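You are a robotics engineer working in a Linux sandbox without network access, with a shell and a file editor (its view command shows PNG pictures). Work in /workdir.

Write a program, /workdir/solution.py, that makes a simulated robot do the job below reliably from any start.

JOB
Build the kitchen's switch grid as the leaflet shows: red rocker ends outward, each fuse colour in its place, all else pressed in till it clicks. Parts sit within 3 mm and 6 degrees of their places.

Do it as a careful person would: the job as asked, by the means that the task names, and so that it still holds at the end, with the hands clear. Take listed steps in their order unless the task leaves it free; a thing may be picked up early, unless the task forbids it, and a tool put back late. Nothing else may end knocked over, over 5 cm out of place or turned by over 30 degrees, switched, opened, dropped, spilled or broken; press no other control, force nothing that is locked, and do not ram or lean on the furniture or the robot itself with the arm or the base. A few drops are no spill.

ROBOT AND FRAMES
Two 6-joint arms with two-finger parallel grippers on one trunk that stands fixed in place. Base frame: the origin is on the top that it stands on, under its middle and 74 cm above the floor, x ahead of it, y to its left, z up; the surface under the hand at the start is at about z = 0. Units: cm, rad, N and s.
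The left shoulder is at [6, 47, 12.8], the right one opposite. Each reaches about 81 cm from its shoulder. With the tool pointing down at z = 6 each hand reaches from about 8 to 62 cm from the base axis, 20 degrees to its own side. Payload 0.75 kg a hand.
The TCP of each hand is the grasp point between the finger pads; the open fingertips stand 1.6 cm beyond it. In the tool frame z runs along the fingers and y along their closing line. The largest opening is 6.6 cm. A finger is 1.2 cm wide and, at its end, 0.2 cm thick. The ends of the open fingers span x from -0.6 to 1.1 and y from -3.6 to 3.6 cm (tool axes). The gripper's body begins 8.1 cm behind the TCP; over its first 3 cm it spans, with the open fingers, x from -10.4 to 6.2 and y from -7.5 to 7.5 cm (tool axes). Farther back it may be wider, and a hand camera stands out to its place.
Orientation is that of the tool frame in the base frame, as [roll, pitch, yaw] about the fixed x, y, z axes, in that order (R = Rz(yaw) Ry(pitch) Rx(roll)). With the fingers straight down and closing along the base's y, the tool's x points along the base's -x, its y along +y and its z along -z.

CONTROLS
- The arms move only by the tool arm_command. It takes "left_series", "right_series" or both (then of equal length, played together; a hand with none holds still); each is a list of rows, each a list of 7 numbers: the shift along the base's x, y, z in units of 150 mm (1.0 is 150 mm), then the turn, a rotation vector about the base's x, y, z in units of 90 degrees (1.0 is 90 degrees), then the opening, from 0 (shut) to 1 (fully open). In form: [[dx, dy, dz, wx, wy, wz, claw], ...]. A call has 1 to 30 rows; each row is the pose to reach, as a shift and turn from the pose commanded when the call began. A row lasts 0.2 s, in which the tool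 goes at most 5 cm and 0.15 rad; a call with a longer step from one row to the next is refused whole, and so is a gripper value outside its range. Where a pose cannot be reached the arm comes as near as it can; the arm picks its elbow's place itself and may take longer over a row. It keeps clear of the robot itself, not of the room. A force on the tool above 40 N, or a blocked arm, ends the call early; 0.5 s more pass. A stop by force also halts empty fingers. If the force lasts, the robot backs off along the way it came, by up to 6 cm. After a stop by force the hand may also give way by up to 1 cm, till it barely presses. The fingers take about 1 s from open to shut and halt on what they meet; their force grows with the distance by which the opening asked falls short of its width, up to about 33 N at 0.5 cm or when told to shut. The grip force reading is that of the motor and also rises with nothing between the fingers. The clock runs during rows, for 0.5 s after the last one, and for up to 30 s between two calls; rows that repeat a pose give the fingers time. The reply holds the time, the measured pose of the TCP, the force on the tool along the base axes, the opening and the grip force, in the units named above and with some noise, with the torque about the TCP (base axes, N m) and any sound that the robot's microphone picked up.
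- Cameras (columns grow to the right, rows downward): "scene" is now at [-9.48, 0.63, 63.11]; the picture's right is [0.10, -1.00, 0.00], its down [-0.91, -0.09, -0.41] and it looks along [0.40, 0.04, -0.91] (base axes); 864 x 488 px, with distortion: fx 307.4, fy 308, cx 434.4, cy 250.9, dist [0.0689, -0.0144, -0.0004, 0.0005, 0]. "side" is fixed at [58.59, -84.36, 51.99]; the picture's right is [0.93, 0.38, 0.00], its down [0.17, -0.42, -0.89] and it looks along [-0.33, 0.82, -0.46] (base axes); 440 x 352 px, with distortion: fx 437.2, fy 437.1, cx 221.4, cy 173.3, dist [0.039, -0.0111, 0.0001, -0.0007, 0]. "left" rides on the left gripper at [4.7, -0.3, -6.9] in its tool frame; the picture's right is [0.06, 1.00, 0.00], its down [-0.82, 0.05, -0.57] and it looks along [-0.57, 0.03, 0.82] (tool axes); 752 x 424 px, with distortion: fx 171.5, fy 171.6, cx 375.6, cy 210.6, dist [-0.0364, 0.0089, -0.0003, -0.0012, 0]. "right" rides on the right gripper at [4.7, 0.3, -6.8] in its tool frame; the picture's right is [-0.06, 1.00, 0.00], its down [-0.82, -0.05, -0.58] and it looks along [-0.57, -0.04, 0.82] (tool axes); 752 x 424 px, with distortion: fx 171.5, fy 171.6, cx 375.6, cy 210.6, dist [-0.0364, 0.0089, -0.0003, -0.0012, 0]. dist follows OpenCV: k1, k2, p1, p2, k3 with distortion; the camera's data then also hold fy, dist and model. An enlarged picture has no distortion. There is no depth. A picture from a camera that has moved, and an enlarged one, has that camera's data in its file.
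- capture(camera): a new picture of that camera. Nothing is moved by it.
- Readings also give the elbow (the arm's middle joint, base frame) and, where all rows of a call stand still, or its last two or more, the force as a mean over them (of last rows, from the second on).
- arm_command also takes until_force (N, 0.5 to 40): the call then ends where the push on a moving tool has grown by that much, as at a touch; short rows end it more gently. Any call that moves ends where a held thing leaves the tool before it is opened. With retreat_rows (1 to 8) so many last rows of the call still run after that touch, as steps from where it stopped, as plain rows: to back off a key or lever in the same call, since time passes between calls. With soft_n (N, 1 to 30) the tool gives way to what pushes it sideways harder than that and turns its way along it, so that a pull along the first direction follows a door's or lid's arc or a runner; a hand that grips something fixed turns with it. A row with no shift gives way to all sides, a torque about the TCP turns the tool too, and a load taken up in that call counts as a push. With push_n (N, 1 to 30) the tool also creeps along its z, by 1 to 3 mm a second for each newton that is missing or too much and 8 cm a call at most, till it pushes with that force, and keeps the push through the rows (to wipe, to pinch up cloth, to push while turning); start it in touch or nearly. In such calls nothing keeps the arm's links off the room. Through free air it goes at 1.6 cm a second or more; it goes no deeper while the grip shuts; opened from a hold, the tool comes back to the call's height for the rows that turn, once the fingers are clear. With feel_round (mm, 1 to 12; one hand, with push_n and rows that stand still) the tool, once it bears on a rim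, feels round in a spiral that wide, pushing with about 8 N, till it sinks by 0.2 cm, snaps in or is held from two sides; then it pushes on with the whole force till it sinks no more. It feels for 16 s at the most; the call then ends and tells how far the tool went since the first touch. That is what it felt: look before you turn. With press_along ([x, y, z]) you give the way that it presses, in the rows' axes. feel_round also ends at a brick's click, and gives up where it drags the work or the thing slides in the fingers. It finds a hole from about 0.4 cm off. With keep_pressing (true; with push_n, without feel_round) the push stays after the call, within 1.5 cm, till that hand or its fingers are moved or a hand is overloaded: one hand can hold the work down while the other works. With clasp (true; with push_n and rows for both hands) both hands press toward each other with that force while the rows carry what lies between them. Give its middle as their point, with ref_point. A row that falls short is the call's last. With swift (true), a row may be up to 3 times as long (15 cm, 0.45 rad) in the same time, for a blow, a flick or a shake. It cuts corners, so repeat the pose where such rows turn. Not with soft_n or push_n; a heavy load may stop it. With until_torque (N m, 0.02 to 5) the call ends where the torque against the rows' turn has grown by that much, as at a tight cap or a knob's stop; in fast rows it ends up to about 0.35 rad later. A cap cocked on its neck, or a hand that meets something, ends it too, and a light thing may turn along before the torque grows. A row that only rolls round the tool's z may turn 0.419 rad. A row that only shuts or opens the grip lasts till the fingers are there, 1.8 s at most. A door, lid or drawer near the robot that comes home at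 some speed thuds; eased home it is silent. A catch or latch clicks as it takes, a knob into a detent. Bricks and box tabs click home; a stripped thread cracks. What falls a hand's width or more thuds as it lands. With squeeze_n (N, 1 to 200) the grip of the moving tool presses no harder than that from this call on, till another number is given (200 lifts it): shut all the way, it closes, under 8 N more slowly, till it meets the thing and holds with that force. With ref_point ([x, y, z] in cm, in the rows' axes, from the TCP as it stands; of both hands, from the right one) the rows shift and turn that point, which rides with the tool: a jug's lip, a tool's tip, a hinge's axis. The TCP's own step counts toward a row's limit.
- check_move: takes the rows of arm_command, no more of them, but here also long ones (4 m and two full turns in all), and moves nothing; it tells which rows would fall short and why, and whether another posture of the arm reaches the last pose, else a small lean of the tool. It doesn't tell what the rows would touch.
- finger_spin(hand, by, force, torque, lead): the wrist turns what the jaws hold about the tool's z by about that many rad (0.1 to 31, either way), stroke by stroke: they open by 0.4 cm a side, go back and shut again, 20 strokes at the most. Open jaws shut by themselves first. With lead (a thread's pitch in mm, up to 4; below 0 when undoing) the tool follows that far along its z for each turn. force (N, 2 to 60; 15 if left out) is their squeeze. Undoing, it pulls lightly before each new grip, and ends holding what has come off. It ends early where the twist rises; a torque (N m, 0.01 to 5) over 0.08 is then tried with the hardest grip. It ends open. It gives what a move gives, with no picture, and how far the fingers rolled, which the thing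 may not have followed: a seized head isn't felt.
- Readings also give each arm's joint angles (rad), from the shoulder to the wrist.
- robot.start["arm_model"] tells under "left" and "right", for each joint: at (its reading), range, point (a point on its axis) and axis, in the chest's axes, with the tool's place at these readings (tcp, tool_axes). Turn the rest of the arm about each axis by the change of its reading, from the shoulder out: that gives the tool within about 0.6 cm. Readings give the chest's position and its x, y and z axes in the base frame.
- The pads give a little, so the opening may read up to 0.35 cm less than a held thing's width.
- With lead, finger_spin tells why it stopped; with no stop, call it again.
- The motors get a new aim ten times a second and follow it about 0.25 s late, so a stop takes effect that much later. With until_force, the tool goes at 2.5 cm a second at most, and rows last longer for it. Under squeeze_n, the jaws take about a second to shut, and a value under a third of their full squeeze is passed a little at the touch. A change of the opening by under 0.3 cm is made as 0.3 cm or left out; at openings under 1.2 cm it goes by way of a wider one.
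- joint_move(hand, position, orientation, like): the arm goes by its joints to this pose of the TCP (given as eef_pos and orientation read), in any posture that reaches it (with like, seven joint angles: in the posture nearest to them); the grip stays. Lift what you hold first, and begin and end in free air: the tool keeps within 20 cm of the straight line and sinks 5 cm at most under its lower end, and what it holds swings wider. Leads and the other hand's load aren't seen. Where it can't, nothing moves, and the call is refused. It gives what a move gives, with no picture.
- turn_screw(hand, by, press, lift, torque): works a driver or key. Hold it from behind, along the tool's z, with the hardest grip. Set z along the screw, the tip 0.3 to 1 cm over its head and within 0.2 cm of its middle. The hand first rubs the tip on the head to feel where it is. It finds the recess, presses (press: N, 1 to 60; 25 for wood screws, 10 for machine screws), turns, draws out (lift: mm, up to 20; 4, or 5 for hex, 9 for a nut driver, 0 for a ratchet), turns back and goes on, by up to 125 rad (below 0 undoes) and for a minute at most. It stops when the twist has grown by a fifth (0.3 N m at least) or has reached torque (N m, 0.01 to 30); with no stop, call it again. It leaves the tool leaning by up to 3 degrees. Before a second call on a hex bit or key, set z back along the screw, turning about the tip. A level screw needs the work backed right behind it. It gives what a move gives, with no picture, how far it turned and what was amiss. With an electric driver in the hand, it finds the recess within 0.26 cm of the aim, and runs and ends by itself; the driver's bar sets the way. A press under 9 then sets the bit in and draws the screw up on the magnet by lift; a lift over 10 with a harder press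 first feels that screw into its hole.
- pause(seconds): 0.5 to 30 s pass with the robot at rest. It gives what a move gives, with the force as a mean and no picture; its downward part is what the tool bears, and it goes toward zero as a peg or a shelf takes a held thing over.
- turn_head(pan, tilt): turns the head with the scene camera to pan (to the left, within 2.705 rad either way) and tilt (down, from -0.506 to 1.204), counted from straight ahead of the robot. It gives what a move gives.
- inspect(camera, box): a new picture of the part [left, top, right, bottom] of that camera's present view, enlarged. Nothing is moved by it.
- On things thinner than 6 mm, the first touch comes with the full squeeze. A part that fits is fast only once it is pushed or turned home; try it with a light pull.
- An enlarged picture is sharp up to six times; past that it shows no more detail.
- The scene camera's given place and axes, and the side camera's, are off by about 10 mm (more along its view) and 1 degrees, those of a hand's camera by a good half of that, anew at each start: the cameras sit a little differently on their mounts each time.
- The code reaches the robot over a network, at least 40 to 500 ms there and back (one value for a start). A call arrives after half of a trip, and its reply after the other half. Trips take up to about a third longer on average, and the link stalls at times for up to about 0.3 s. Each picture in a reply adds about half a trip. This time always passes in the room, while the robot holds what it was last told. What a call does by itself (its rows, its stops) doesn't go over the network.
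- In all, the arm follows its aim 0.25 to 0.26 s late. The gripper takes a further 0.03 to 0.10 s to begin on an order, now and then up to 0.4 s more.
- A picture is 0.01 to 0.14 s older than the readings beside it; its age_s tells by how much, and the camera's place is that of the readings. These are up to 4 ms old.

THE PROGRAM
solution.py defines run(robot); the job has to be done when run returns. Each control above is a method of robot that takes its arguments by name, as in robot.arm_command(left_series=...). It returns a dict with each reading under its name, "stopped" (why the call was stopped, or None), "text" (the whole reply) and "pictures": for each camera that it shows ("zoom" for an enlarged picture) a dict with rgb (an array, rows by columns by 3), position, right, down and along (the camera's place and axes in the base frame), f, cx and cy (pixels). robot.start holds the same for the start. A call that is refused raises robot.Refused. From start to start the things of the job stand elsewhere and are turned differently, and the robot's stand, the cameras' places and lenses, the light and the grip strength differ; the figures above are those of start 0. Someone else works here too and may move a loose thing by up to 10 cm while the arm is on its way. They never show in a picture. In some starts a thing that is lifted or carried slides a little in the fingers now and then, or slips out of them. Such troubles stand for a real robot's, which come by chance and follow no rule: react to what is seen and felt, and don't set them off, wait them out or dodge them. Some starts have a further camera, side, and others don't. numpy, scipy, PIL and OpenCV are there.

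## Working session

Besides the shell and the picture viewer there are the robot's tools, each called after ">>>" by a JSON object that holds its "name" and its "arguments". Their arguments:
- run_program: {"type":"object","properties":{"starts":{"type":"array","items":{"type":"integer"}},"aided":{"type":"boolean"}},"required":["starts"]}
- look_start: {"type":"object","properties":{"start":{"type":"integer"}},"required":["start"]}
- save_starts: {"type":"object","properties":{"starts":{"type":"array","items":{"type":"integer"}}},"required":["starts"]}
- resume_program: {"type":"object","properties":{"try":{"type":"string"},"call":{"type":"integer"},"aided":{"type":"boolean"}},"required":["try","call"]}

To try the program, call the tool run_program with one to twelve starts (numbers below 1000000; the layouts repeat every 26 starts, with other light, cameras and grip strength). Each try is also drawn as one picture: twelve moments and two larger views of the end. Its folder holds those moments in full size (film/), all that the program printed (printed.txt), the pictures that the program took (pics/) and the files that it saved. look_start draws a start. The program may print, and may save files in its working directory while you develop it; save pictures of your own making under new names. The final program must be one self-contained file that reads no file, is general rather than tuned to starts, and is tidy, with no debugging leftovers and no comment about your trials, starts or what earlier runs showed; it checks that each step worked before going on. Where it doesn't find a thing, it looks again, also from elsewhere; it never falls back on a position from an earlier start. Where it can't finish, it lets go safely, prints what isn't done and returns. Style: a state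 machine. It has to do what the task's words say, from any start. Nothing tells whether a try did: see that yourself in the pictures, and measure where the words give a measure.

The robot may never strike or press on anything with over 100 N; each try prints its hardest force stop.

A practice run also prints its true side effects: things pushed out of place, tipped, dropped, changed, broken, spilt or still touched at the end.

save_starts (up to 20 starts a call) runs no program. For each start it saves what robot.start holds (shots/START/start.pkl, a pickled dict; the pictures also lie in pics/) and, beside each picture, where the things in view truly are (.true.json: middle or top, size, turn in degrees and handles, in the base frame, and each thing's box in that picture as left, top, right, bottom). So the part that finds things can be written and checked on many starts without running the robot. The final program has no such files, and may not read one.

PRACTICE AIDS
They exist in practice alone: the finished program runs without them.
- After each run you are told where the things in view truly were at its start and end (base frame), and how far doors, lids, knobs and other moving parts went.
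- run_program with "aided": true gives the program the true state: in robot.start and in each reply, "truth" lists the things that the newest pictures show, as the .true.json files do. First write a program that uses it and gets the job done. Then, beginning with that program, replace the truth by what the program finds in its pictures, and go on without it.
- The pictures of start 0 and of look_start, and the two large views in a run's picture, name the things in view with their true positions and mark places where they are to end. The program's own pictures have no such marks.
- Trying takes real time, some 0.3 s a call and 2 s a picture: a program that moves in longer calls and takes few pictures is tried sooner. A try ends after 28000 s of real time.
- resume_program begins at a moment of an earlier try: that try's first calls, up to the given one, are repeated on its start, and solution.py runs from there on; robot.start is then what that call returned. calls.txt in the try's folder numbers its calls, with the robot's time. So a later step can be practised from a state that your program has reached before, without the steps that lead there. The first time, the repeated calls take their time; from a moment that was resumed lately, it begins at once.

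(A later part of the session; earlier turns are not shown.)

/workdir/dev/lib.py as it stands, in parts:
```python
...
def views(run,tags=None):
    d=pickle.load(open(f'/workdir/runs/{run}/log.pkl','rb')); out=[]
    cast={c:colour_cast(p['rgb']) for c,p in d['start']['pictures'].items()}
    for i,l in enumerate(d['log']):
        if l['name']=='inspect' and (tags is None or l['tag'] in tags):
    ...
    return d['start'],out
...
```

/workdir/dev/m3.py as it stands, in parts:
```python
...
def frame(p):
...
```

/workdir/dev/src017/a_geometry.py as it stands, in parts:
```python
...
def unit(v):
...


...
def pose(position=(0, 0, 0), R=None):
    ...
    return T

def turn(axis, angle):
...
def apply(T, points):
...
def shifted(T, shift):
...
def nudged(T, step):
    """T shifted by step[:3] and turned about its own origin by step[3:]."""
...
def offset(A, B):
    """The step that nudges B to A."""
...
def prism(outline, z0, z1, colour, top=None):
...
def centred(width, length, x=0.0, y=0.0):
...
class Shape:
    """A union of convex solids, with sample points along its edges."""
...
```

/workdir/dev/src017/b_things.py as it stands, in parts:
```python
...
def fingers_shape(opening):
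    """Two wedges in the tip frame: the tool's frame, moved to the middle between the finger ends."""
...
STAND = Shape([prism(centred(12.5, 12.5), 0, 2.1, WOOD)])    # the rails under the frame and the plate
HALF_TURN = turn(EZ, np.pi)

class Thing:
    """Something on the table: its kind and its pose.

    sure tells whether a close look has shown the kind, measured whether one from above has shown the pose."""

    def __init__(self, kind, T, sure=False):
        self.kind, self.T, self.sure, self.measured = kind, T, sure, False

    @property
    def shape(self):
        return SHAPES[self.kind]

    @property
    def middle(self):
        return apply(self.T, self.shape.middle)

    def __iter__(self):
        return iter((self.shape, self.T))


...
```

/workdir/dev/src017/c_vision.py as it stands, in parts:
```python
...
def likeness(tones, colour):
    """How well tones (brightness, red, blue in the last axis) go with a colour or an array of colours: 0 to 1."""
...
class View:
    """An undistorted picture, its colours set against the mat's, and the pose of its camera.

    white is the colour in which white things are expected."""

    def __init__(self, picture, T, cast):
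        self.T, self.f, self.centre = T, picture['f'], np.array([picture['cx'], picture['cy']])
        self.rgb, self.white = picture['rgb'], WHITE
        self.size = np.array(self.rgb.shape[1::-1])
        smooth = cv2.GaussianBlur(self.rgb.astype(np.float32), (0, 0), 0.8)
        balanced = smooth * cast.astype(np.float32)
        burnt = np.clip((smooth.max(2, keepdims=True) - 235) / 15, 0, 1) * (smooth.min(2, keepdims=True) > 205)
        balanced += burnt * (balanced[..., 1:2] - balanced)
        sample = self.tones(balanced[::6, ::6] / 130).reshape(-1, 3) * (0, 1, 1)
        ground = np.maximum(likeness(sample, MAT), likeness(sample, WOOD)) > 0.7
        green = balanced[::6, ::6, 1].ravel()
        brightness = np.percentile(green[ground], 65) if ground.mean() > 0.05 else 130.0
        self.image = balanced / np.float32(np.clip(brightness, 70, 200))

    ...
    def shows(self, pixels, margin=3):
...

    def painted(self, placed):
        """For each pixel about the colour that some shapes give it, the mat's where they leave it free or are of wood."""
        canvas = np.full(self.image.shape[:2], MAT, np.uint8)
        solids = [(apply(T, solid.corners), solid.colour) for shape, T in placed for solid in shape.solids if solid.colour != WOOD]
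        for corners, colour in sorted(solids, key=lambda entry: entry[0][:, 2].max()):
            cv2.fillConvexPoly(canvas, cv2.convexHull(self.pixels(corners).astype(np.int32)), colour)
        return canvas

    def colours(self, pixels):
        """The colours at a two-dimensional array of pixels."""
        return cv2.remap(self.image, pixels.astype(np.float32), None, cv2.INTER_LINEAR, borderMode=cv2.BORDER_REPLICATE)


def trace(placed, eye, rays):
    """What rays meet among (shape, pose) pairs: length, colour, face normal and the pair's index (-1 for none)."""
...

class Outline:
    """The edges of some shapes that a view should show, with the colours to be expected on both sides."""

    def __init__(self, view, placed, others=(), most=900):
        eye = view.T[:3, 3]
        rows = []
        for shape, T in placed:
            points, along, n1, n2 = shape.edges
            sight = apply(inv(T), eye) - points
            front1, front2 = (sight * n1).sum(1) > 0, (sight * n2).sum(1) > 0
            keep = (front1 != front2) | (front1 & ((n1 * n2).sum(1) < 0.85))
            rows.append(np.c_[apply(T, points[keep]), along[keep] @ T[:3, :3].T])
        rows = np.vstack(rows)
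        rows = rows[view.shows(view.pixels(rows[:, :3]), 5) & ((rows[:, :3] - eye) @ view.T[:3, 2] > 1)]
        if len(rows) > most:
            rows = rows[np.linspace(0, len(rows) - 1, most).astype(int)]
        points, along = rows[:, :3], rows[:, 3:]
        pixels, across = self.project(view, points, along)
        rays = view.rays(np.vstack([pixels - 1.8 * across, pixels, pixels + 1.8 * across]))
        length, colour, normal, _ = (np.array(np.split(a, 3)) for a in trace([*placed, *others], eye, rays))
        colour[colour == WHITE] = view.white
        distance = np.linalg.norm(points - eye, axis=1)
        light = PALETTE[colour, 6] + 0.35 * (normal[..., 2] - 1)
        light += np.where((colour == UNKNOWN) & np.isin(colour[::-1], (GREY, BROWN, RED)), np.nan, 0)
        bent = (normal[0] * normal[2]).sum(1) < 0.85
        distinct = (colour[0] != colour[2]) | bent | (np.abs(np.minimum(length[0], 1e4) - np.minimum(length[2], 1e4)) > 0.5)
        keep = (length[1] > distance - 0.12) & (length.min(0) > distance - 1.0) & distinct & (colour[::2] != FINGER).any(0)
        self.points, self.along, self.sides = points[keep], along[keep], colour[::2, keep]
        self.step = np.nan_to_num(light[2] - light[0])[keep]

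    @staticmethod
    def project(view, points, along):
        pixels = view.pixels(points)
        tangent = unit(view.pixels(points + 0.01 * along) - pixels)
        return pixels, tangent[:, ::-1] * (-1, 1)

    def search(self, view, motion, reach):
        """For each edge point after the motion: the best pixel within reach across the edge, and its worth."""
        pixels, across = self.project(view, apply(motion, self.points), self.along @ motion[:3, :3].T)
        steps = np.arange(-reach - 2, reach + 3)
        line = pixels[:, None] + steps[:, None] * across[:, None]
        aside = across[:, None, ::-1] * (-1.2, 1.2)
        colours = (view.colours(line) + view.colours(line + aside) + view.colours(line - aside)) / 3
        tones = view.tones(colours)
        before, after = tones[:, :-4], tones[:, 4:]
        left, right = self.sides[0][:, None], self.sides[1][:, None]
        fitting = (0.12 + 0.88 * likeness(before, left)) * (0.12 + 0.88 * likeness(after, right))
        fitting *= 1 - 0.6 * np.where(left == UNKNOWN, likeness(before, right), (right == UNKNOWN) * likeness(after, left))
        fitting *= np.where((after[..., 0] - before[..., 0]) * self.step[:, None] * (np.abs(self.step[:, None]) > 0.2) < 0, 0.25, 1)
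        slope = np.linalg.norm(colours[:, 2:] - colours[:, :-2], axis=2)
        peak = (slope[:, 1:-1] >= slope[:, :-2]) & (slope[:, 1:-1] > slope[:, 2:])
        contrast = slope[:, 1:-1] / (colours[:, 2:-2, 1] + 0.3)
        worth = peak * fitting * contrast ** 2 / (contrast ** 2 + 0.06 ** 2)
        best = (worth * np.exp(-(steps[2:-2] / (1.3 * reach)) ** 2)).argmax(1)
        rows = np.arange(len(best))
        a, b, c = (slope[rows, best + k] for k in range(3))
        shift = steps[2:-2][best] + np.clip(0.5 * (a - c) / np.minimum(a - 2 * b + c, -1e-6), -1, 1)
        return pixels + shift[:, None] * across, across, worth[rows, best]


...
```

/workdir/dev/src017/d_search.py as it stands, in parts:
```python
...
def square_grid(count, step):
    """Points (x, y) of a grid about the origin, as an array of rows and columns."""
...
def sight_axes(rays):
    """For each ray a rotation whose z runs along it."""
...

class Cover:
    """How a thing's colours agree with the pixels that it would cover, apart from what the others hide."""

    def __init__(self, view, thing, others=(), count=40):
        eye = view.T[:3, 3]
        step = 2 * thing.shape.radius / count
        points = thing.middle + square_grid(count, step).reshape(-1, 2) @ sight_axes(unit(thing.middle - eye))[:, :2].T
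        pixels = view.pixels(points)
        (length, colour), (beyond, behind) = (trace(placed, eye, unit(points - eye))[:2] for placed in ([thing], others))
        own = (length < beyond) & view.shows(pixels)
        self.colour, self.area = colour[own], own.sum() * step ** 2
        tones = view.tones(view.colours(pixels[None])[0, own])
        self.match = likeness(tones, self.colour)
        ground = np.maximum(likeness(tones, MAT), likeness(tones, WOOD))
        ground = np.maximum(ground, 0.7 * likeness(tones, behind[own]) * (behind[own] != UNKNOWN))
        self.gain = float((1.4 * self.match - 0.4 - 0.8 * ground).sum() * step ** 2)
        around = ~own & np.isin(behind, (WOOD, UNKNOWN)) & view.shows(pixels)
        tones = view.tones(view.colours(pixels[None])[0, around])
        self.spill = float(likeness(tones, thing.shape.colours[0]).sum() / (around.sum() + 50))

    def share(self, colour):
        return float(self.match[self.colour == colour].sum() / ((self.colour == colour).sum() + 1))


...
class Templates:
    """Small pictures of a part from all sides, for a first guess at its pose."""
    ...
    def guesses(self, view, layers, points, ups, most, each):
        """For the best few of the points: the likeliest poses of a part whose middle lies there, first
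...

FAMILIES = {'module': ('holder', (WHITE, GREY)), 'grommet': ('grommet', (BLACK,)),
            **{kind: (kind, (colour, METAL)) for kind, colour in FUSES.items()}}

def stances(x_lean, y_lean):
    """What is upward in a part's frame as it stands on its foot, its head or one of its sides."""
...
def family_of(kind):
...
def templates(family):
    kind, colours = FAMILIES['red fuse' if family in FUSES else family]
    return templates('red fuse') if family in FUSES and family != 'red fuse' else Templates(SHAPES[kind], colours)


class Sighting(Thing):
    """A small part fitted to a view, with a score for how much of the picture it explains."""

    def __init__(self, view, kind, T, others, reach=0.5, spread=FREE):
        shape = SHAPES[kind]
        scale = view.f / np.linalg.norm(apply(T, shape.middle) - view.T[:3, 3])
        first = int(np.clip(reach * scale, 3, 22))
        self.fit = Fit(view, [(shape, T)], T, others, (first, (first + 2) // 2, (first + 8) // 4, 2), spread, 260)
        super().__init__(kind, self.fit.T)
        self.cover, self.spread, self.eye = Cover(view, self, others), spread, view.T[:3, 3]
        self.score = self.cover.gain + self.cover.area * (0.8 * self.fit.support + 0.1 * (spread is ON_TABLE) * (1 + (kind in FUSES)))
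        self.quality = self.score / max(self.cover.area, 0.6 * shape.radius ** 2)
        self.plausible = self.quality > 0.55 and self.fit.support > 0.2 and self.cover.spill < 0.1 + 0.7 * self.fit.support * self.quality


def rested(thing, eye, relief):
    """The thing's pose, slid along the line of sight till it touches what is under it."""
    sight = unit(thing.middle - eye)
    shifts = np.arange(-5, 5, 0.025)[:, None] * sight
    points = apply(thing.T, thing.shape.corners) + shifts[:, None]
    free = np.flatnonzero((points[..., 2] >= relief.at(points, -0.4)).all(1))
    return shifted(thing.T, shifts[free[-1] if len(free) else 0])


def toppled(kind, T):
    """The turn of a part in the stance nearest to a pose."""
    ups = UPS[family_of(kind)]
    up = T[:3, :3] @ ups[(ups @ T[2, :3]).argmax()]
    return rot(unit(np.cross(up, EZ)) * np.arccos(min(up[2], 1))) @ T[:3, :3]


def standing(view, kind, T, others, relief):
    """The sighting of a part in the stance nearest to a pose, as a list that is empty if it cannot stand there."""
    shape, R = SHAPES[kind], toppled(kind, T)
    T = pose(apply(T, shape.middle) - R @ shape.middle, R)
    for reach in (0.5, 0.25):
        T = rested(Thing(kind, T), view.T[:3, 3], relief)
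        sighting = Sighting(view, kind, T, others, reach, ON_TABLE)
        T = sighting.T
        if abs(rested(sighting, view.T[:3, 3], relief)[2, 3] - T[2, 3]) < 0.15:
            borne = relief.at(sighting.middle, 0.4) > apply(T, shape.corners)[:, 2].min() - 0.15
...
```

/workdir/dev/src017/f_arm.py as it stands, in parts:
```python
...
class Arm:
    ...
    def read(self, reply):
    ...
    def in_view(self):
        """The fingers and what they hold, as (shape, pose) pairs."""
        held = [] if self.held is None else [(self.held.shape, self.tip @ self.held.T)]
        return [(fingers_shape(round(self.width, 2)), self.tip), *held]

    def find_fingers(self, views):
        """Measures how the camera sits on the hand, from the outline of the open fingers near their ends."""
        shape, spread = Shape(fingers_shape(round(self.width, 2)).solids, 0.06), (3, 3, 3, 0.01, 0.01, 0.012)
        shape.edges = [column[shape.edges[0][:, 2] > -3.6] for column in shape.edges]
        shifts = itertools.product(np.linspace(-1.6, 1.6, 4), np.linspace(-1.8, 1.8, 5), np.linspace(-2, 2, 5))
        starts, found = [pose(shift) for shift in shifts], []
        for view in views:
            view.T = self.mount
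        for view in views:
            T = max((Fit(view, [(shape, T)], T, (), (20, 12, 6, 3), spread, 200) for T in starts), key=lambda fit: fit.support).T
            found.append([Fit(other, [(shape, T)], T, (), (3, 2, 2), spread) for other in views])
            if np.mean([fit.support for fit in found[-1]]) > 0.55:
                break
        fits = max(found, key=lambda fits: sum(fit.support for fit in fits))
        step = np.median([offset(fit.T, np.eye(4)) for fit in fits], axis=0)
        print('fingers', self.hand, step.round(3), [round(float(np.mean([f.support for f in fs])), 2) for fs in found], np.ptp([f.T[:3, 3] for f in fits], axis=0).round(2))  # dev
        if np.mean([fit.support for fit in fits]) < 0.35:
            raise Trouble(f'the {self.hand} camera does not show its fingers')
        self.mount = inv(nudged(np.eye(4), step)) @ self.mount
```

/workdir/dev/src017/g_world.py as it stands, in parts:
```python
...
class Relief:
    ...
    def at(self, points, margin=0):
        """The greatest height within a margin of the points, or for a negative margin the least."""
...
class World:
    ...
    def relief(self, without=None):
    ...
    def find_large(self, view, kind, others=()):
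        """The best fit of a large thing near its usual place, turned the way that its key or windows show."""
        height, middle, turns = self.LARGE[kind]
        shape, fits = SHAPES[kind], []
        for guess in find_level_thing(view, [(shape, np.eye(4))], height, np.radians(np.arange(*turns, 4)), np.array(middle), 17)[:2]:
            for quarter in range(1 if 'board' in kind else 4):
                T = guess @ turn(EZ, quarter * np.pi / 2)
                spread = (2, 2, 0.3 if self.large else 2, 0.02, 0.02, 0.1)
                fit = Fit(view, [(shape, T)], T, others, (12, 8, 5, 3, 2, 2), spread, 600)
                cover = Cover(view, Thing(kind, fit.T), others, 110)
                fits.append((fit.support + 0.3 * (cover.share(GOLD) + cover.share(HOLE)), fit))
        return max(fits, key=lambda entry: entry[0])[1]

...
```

```bash
cd /workdir
python - <<'EOF'
import re
def sub(path, old, new, count=1):
    s=open(path).read()
    assert s.count(old)>=1, (path, old)
    assert count!=1 or s.count(old)==1, (path, old, s.count(old))
    open(path,'w').write(s.replace(old,new))
b,c,d,f,g,h,i=(f'src/{n}.py' for n in 'b_things c_vision d_search f_arm g_world h_plan i_job'.split())

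# ---- things
sub(b,"""HALF_TURN = turn""","""GLOOM = Shape([prism(centred(14, 14), 5.3, 5.4, SLATE)])     # the dark that shows through the seated frame's windows
HALF_TURN = turn""")
sub(b,'''    sure tells whether a close look has shown the kind, measured whether one from above has shown the pose."""

    def __init__(self, kind, T, sure=False):
        self.kind, self.T, self.sure, self.measured = kind, T, sure, False
''','''    sure tells whether a close look has shown the kind, and looks from how many close views the pose comes.
    A thing that is doubted is not taken before two views agree on it."""

    def __init__(self, kind, T, sure=False):
        self.kind, self.T, self.sure = kind, T, sure
        self.looks, self.doubted = 0, False
''')

# ---- vision
sub(c,'''    white is the colour in which white things are expected."""''','''    white is the colour in which white things are expected, and riders are what moves with the camera, in its frame."""''')
sub(c,"self.rgb, self.white = picture['rgb'], WHITE","self.rgb, self.white, self.riders = picture['rgb'], WHITE, []")
s=open(c).read()
a=s.index("    def painted(self, placed):"); e=s.index("    def colours(self, pixels):")
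s=s[:a]+'''    def trace(self, placed, rays):
        return trace([*placed, *((shape, self.T @ T) for shape, T in self.riders)], self.T[:3, 3], rays)

    def expected(self, placed):
        """For each pixel the colour that some shapes give it, the mat's where they leave it free or are of wood."""
        pixels = np.dstack(np.meshgrid(*(np.arange(1, n, 3) for n in self.size)))
        _, colour, normal, _ = self.trace(placed, self.rays(pixels.reshape(-1, 2)))
        colour[(colour == WHITE) & (normal[:, 2] < 0.5)] = SHADED
        colour[np.isin(colour, (WOOD, UNKNOWN))] = MAT
        return cv2.resize(colour.reshape(pixels.shape[:2]).astype(np.uint8), self.size.tolist(), interpolation=cv2.INTER_NEAREST)

'''+s[e:]
a=s.index("class Outline:")
s=s[:a]+'''class Outline:
    """The edges of some shapes that a view should show, with the colours to be expected on both sides."""

    def __init__(self, view, placed, others=(), most=900):
        self.view, eye = view, view.T[:3, 3]
        rows = []
        for shape, T in placed:
            points, along, n1, n2 = shape.edges
            sight = apply(inv(T), eye) - points
            front1, front2 = (sight * n1).sum(1) > 0, (sight * n2).sum(1) > 0
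            keep = (front1 != front2) | (front1 & ((n1 * n2).sum(1) < 0.85))
            rows.append(np.c_[apply(T, points[keep]), along[keep] @ T[:3, :3].T])
        rows = np.vstack(rows)
        rows = rows[view.shows(view.pixels(rows[:, :3]), 5) & ((rows[:, :3] - eye) @ view.T[:3, 2] > 1)]
        if len(rows) > most:
            rows = rows[np.linspace(0, len(rows) - 1, most).astype(int)]
        points, along = rows[:, :3], rows[:, 3:]
        pixels, across = self.project(points, along)
        rays = view.rays(np.vstack([pixels - 1.8 * across, pixels, pixels + 1.8 * across]))
        length, colour, normal, _ = (np.array(np.split(a, 3)) for a in view.trace([*placed, *others], rays))
        colour[colour == WHITE] = view.white
        distance = np.linalg.norm(points - eye, axis=1)
        light = PALETTE[colour, 6] + 0.35 * (normal[..., 2] - 1)
        light += np.where((colour == UNKNOWN) & np.isin(colour[::-1], (GREY, BROWN, RED)), np.nan, 0)
        bent = (normal[0] * normal[2]).sum(1) < 0.85
        distinct = (colour[0] != colour[2]) | bent | (np.abs(np.minimum(length[0], 1e4) - np.minimum(length[2], 1e4)) > 0.5)
        keep = (length[1] > distance - 0.12) & (length.min(0) > distance - 1.0) & distinct & (colour[::2] != FINGER).any(0)
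        self.points, self.along, self.sides = points[keep], along[keep], colour[::2, keep]
        self.step = np.nan_to_num(light[2] - light[0])[keep]

    def project(self, points, along):
        pixels = self.view.pixels(points)
        tangent = unit(self.view.pixels(points + 0.01 * along) - pixels)
        return pixels, tangent[:, ::-1] * (-1, 1)

    def search(self, motion, reach):
        """For each edge point after the motion: the best pixel within reach across the edge, and its worth."""
        view = self.view
        pixels, across = self.project(apply(motion, self.points), self.along @ motion[:3, :3].T)
        steps = np.arange(-reach - 2, reach + 3)
        line = pixels[:, None] + steps[:, None] * across[:, None]
        aside = across[:, None, ::-1] * (-1.2, 1.2)
        colours = (view.colours(line) + view.colours(line + aside) + view.colours(line - aside)) / 3
        tones = view.tones(colours)
        before, after = tones[:, :-4], tones[:, 4:]
        left, right = self.sides[0][:, None], self.sides[1][:, None]
        fitting = (0.12 + 0.88 * likeness(before, left)) * (0.12 + 0.88 * likeness(after, right))
        fitting *= 1 - 0.6 * np.where(left == UNKNOWN, likeness(before, right), (right == UNKNOWN) * likeness(after, left))
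        fitting *= np.where((after[..., 0] - before[..., 0]) * self.step[:, None] * (np.abs(self.step[:, None]) > 0.2) < 0, 0.25, 1)
        slope = np.linalg.norm(colours[:, 2:] - colours[:, :-2], axis=2)
        peak = (slope[:, 1:-1] >= slope[:, :-2]) & (slope[:, 1:-1] > slope[:, 2:])
        contrast = slope[:, 1:-1] / (colours[:, 2:-2, 1] + 0.3)
        worth = peak * fitting * contrast ** 2 / (contrast ** 2 + 0.06 ** 2)
        best = (worth * np.exp(-(steps[2:-2] / (1.3 * reach)) ** 2)).argmax(1)
        rows = np.arange(len(best))
        a, b, c = (slope[rows, best + k] for k in range(3))
        shift = steps[2:-2][best] + np.clip(0.5 * (a - c) / np.minimum(a - 2 * b + c, -1e-6), -1, 1)
        return pixels + shift[:, None] * across, across, worth[rows, best]

    def planes(self, motion, reach):
        """For each edge point: the plane through the eye in which its edge was found, the eye, the way it looks, and the worth."""
        view, (found, across, worth) = self.view, self.search(motion, reach)
        right, down, ahead, eye = view.T[:3].T
        normals = view.f * across @ np.array([right, down]) - ((found - view.centre) * across).sum(1)[:, None] * ahead
        return normals, np.tile(eye, (len(worth), 1)), np.tile(ahead, (len(worth), 1)), worth


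class Fit:
    """Shapes moved as one body till their edges lie on those of some views.

    T is the body's pose, information its weight as a nudge, and support the share of edges that were found.
    spread is what is known beforehand: six standard deviations or a 6 x 6 information matrix."""

    def __init__(self, views, placed, T, others=(), reaches=(10, 6, 3, 2), spread=(2, 2, 2, 0.3, 0.3, 0.3), most=900):
        prior = np.diag(1 / np.square(spread)) if np.ndim(spread) == 1 else spread
        self.T, self.information, self.support, self.count = T, np.zeros((6, 6)), 0.0, 0
        for stage, reach in enumerate(reaches):
            if stage % 2 == 0:
                drawn = self.T
                outlines = [Outline(view, [(shape, drawn @ inv(T) @ own) for shape, own in placed], others, most) for view in views]
                outlines = [outline for outline in outlines if len(outline.points) >= 8]
                if not outlines:
                    return
                edge = np.vstack([outline.points for outline in outlines])
            normals, eyes, aheads, worth = map(np.concatenate, zip(*(outline.planes(self.T @ inv(drawn), reach) for outline in outlines)))
            for tolerance in np.maximum(reach / np.array([1.2, 2.0, 3.0]), 0.7):
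                points = apply(self.T @ inv(drawn), edge)
                gradient = normals / np.maximum(((points - eyes) * aheads).sum(1), 0.5)[:, None]
                miss = -(gradient * (points - eyes)).sum(1)
                J = np.c_[gradient, np.cross(points - self.T[:3, 3], gradient)]
                weight = worth / (1 + (miss / tolerance) ** 2) ** 2 / max(1.0, tolerance) ** 2 / 4
                self.information = J.T @ (J * weight[:, None])
                pull = J.T @ (weight * miss) + prior @ offset(T, self.T)
                self.T = nudged(self.T, np.linalg.solve(self.information + prior, pull))
        self.count = len(worth)
        self.support = float((worth * np.exp(-0.5 * miss ** 2)).mean())
'''
open(c,'w').write(s)

# ---- search
s=open(d).read()
a=s.index("class Cover:"); e=s.index("    def share(self, colour):")
s=s[:a]+'''class Cover:
    """How a thing's colours agree with the pixels that it would cover in some views, apart from what the others hide."""

    def __init__(self, views, thing, others=(), count=40):
        step, samples = 2 * thing.shape.radius / count, []
        for view in views:
            eye = view.T[:3, 3]
            points = thing.middle + square_grid(count, step).reshape(-1, 2) @ sight_axes(unit(thing.middle - eye))[:, :2].T
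            pixels, rays = view.pixels(points), unit(points - eye)
            (length, colour), (beyond, behind) = trace([thing], eye, rays)[:2], view.trace(others, rays)[:2]
            samples.append((view.tones(view.colours(pixels[None])[0]), colour, behind, length < beyond, view.shows(pixels)))
        tones, colour, behind, in_front, shown = map(np.concatenate, zip(*samples))
        own, around = in_front & shown, ~in_front & np.isin(behind, (WOOD, UNKNOWN)) & shown
        self.colour, self.area = colour[own], own.sum() * step ** 2 / len(views)
        self.match = likeness(tones[own], self.colour)
        ground = np.maximum(likeness(tones[own], MAT), likeness(tones[own], WOOD))
        ground = np.maximum(ground, 0.7 * likeness(tones[own], behind[own]) * (behind[own] != UNKNOWN))
        self.gain = float((1.4 * self.match - 0.4 - 0.8 * ground).sum() * step ** 2 / len(views))
        self.spill = float(likeness(tones[around], thing.shape.colours[0]).sum() / (around.sum() + 50))

'''+s[e:]
a=s.index("class Sighting(Thing):")
s=s[:a]+'''class Sighting(Thing):
    """A small part fitted to some views, with a score for how much of them it explains."""

    def __init__(self, views, kind, T, others, reach=0.5, spread=FREE):
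        shape, self.eye = SHAPES[kind], views[0].T[:3, 3]
        scale = views[0].f / np.linalg.norm(apply(T, shape.middle) - self.eye)
        first = int(np.clip(reach * scale, 3, 22))
        self.fit = Fit(views, [(shape, T)], T, others, (first, (first + 2) // 2, (first + 8) // 4, 2), spread, 260)
        super().__init__(kind, self.fit.T)
        self.cover, self.spread = Cover(views, self, others), spread
        self.score = self.cover.gain + self.cover.area * (0.8 * self.fit.support + 0.1 * (spread is ON_TABLE) * (1 + (kind in FUSES)))
        self.quality = self.score / max(self.cover.area, 0.6 * shape.radius ** 2)
        self.plausible = self.quality > 0.55 and self.fit.support > 0.2 and self.cover.spill < 0.1 + 0.7 * self.fit.support * self.quality


def finest(sightings):
    return max(sightings, key=lambda sighting: sighting.score)


def rested(thing, eye, relief):
    """The thing's pose, slid along the line of sight till it touches what is under it."""
    sight = unit(thing.middle - eye)
    shifts = np.arange(-5, 5, 0.025)[:, None] * sight
    points = apply(thing.T, thing.shape.corners) + shifts[:, None]
    free = np.flatnonzero((points[..., 2] >= relief.at(points, -0.4)).all(1))
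    return shifted(thing.T, shifts[free[-1] if len(free) else 0])


def toppled(kind, T):
    """The turn of a part in the stance nearest to a pose."""
    ups = UPS[family_of(kind)]
    up = T[:3, :3] @ ups[(ups @ T[2, :3]).argmax()]
    return rot(unit(np.cross(up, EZ)) * np.arccos(min(up[2], 1))) @ T[:3, :3]


def standing(views, kind, T, others, relief):
    """The sighting of a part in the stance nearest to a pose, as a list that is empty if it cannot stand there."""
    shape, R, eye = SHAPES[kind], toppled(kind, T), views[0].T[:3, 3]
    T = pose(apply(T, shape.middle) - R @ shape.middle, R)
    for reach in (0.5, 0.25):
        sighting = Sighting(views, kind, rested(Thing(kind, T), eye, relief), others, reach, ON_TABLE)
        T = sighting.T
        if abs(rested(sighting, eye, relief)[2, 3] - T[2, 3]) < 0.15:
            borne = relief.at(sighting.middle, 0.4) > apply(T, shape.corners)[:, 2].min() - 0.15
            return [sighting] if borne else []
    return []


def best_sighting(views, kinds, free, stood, others, relief):
    """The best fit of a part of one of some kinds, from guesses at its pose: in any turn, and in its stances."""
    kind = kinds[-1]
    best = finest(Sighting(views, kind, T, others) for T in free)
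    if kind != 'grommet' and best.quality > 0.25:
        best = finest([best, *(s for T in [best.T, *stood] for s in standing(views, kind, T, others, relief))])
    if kind != 'grommet' and best.quality > 0.5 and best.spread is FREE:
        about_middle = [pose(best.shape.middle) @ turn(axis, angle) @ pose(-best.shape.middle)
                        for axis, angle in ((EZ, -1), (EZ, -0.5), (EZ, 0.5), (EZ, 1), (EX, -0.3), (EX, 0.3), (EY, -0.3), (EY, 0.3))]
        best = finest([best, *(Sighting(views, kind, best.T @ T, others) for T in about_middle)])
    if family_of(kind) == 'module' and best.quality > 0.5:
        best = variants(views, kinds, best, others)[0]
    return best


def variants(views, kinds, sighting, others):
    """The part as each of some kinds, and as a switch either way round, the likeliest first."""
    found = [Sighting(views, kind, sighting.T @ T, others, 0.25, sighting.spread) for kind in kinds
             for T in [np.eye(4), HALF_TURN][:1 + (kind == 'switch')]]
    for variant in found:
        if variant.kind not in FUSES:
            variant.score += 2 * variant.cover.share(RED) + variant.cover.share(HOLE)
    return sorted(found, key=lambda s: -s.score)


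def identified(views, kinds, sighting, others, known):
    """The sighting as the kind that the views clearly show, or else as the thing that it was known for."""
    found = variants(views, kinds, sighting, others)
    close = [s for s in found if s.score > found[0].score - max(0.5, 0.06 * found[0].score)]
    best = max(close, key=lambda s: (s.kind == known.kind, s.T[:3, 1] @ known.T[:3, 1]))
    best.sure = len(close) == 1 or (known.sure and best.kind == known.kind)
    print('    variants', [(s.kind, round(float(s.score), 2)) for s in found])  # dev
    return best


def find_parts(view, kinds, points, others, relief, most=6, each=5, thorough=False):
    """Sightings of small parts whose middles lie at about some of the points; if thorough, also in front of the others."""
    eye = view.T[:3, 3]
    scale = view.f / np.median(np.linalg.norm(points - eye, axis=1))
    pixels = view.pixels(points)
    points, pixels = points[view.shows(pixels)], pixels[view.shows(pixels)].astype(int)
    if not len(points):
        return []
    tones = view.tones(view.image)
    ground = np.maximum(likeness(tones, MAT), likeness(tones, WOOD))
    expected = view.expected(others)
    explained = (expected != MAT) * (likeness(tones, expected) if thorough else np.float32(1))
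    free = 1 - cv2.dilate(explained, None)
    sightings = []
    for family in dict.fromkeys(map(family_of, kinds)):
        layers = np.dstack([1.4 * likeness(tones, colour) for colour in FAMILIES[family]] + [-0.4 - 0.8 * ground]) * free[..., None]
        width = int(scale * (2.2 if family == 'module' else 1.3))
        filled = layers[..., :-1].max(2) if family == 'module' else layers[..., 0]
        likely = cv2.blur(filled * (1 - ground), (width, width)) - 1.2 * cv2.blur(filled * (1 - ground), (5 * width, 5 * width))
        likely = likely[pixels[:, 1], pixels[:, 0]]
        chosen = np.argsort(-likely)[:min(700, (likely > (0.45 if family == 'module' else 0.3)).sum())]
        if not len(chosen):
            continue
        layers = cv2.GaussianBlur(layers, (0, 0), 0.35 * scale * templates(family).step)
        members = [kind for kind in kinds if family_of(kind) == family]
        for loose, stood in templates(family).guesses(view, layers, points[chosen], UPS[family], most, each):
            sightings.append(best_sighting([view], members, loose, stood, others, relief))
    return sightings
'''
s=s.replace('''FAMILIES = {'module': ('holder', (WHITE, GREY)), 'grommet': ('grommet', (BLACK,)),
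            **{kind: (kind, (colour, METAL)) for kind, colour in FUSES.items()}}''','''FAMILIES = {'module': (WHITE, GREY), 'grommet': (BLACK,), **{kind: (colour, METAL) for kind, colour in FUSES.items()}}''')
s=s.replace('''    kind, colours = FAMILIES['red fuse' if family in FUSES else family]
    return templates('red fuse') if family in FUSES and family != 'red fuse' else Templates(SHAPES[kind], colours)''','''    if family in FUSES and family != 'red fuse':
        return templates('red fuse')
    return Templates(SHAPES['holder' if family == 'module' else family], FAMILIES[family])''')
open(d,'w').write(s)

# ---- arm
sub(f,'''        """The fingers and what they hold, as (shape, pose) pairs."""
        held = [] if self.held is None else [(self.held.shape, self.tip @ self.held.T)]
        return [(fingers_shape(round(self.width, 2)), self.tip), *held]''','''        """The fingers and what they hold, as (shape, pose) pairs in the camera's frame."""
        placed = [(fingers_shape(round(self.width, 2)), np.eye(4)), *([self.held] if self.held else [])]
        return [(shape, inv(self.mount) @ T) for shape, T in placed]''')
sub(f,"Fit(view, [(shape, T)]","Fit([view], [(shape, T)]")
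sub(f,"Fit(other, [(shape, T)]","Fit([other], [(shape, T)]")
EOF
grep -n "Fit(\|Cover(\|Sighting(\|painted\|in_view\|measured" src/g_world.py src/h_plan.py src/i_job.py | cut -c1-170
```

```text
src/g_world.py:41:        sightings.append(Sighting(view, 'grommet', T, others, 0.5, (0.6, 0.6, 0.01 if flat else 0.08, give, give, 0.15)))
src/g_world.py:140:                fit = Fit(view, [(shape, T)], T, others, (12, 8, 5, 3, 2, 2), spread, 600)
src/g_world.py:141:                cover = Cover(view, Thing(kind, fit.T), others, 110)
src/g_world.py:162:        fit = Fit(view, [(thing.shape, T)], T, others, (6, 4, 2, 2), (1, 1, 0.002, 1e-4, 1e-4, 0.1))
src/g_world.py:186:                sightings.append((thing, Fit(view, [thing], thing.T, others, reaches, (1, 1, 1, 0.02, 0.02, 0.05))))
src/g_world.py:203:            return Fit(view, [(shape, T @ U) for shape, U in own], T, others, (14, 9, 5, 3, 2, 2), spread, 600)
src/g_world.py:206:            cover = Cover(view, Thing(thing.kind, fit.T), others, 110)
src/g_world.py:234:        table |= cv2.dilate(cv2.remap(view.painted(self.landmarks()), pixels.astype(np.float32), None, cv2.INTER_NEAREST), None) != MAT
src/g_world.py:287:        if part.measured and unit(view.T[:3, 3] - part.middle)[2] < STEEP:
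src/g_world.py:301:            part.kind, part.T, part.sure, part.measured = best.kind, alike(best, part.T), best.sure, True
src/g_world.py:318:            hand = [(shape, view.T @ inv(arm.tip @ arm.mount) @ T) for shape, T in arm.in_view()]
src/g_world.py:320:            fit = Fit(view, things, view.T, others + hand, (reach, reach * 2 // 3, reach // 3 + 2, 3, 2, 2), prior, most)
src/g_world.py:338:        return Fit(view, [(part.shape, T)], T, others, (16, 10, 6, 3, 2, 2), (0.5, 0.5, 0.3, 0.03, 0.03, 0.05))
src/g_world.py:342:    fit = max(fits, key=lambda f: f.support + Cover(view, Thing(part.kind, f.T), others, 60).share(part.shape.colours[0]))
src/g_world.py:351:    """A flat view tells little of distance, so it only shifts a measured part across the line of sight."""
src/g_world.py:353:    sighting = Sighting(view, part.kind, part.T, others, 0.3, axes @ np.diag(np.power((0.15, 0.1, 0.02, 0.01, 0.01, 0.01), -2.0)) @ axes.T)
src/i_job.py:86:        others = [arm.in_view()[0], *self.world.landmarks(), *self.world.loose]
src/i_job.py:91:            return Fit(view, [(held.shape, arm.tip @ T)], arm.tip @ T, others, (9, 6, 3, 2), give, 500)
src/i_job.py:106:            known = identified(view, Sighting(view, held.kind, fit.T, others, 0.2, 4 * give), others, Thing(held.kind, fit.T))
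src/i_job.py:250:        part.measured = True
src/i_job.py:254:        if not self.world.examine(self.look(arm, part.middle, 1.3 if part.kind in World.LARGE else 1.8), part, arm.in_view()):
src/i_job.py:256:            part.sure = part.measured = False
src/i_job.py:270:        if steepness(part.T @ plan.grip.T) < STEEP and not part.measured:
src/i_job.py:293:        part.measured = False
src/i_job.py:417:        others, spread = [*arm.in_view(), *world.landmarks()], (0.2, 0.2, 0.3, 0.04, 0.04, 0.04)
src/i_job.py:418:        part = max((Sighting(view, seat.kind, raised(plan.goal, height), others, 0.3, spread) for height in (0.1, 0.5, 0.9)), key=lambda s: s.score)
src/i_job.py:478:                world.adopt(world.parts_in(self.look(arm, point, 1.7), point[:2], (13, 13), arm.in_view(), True))
```

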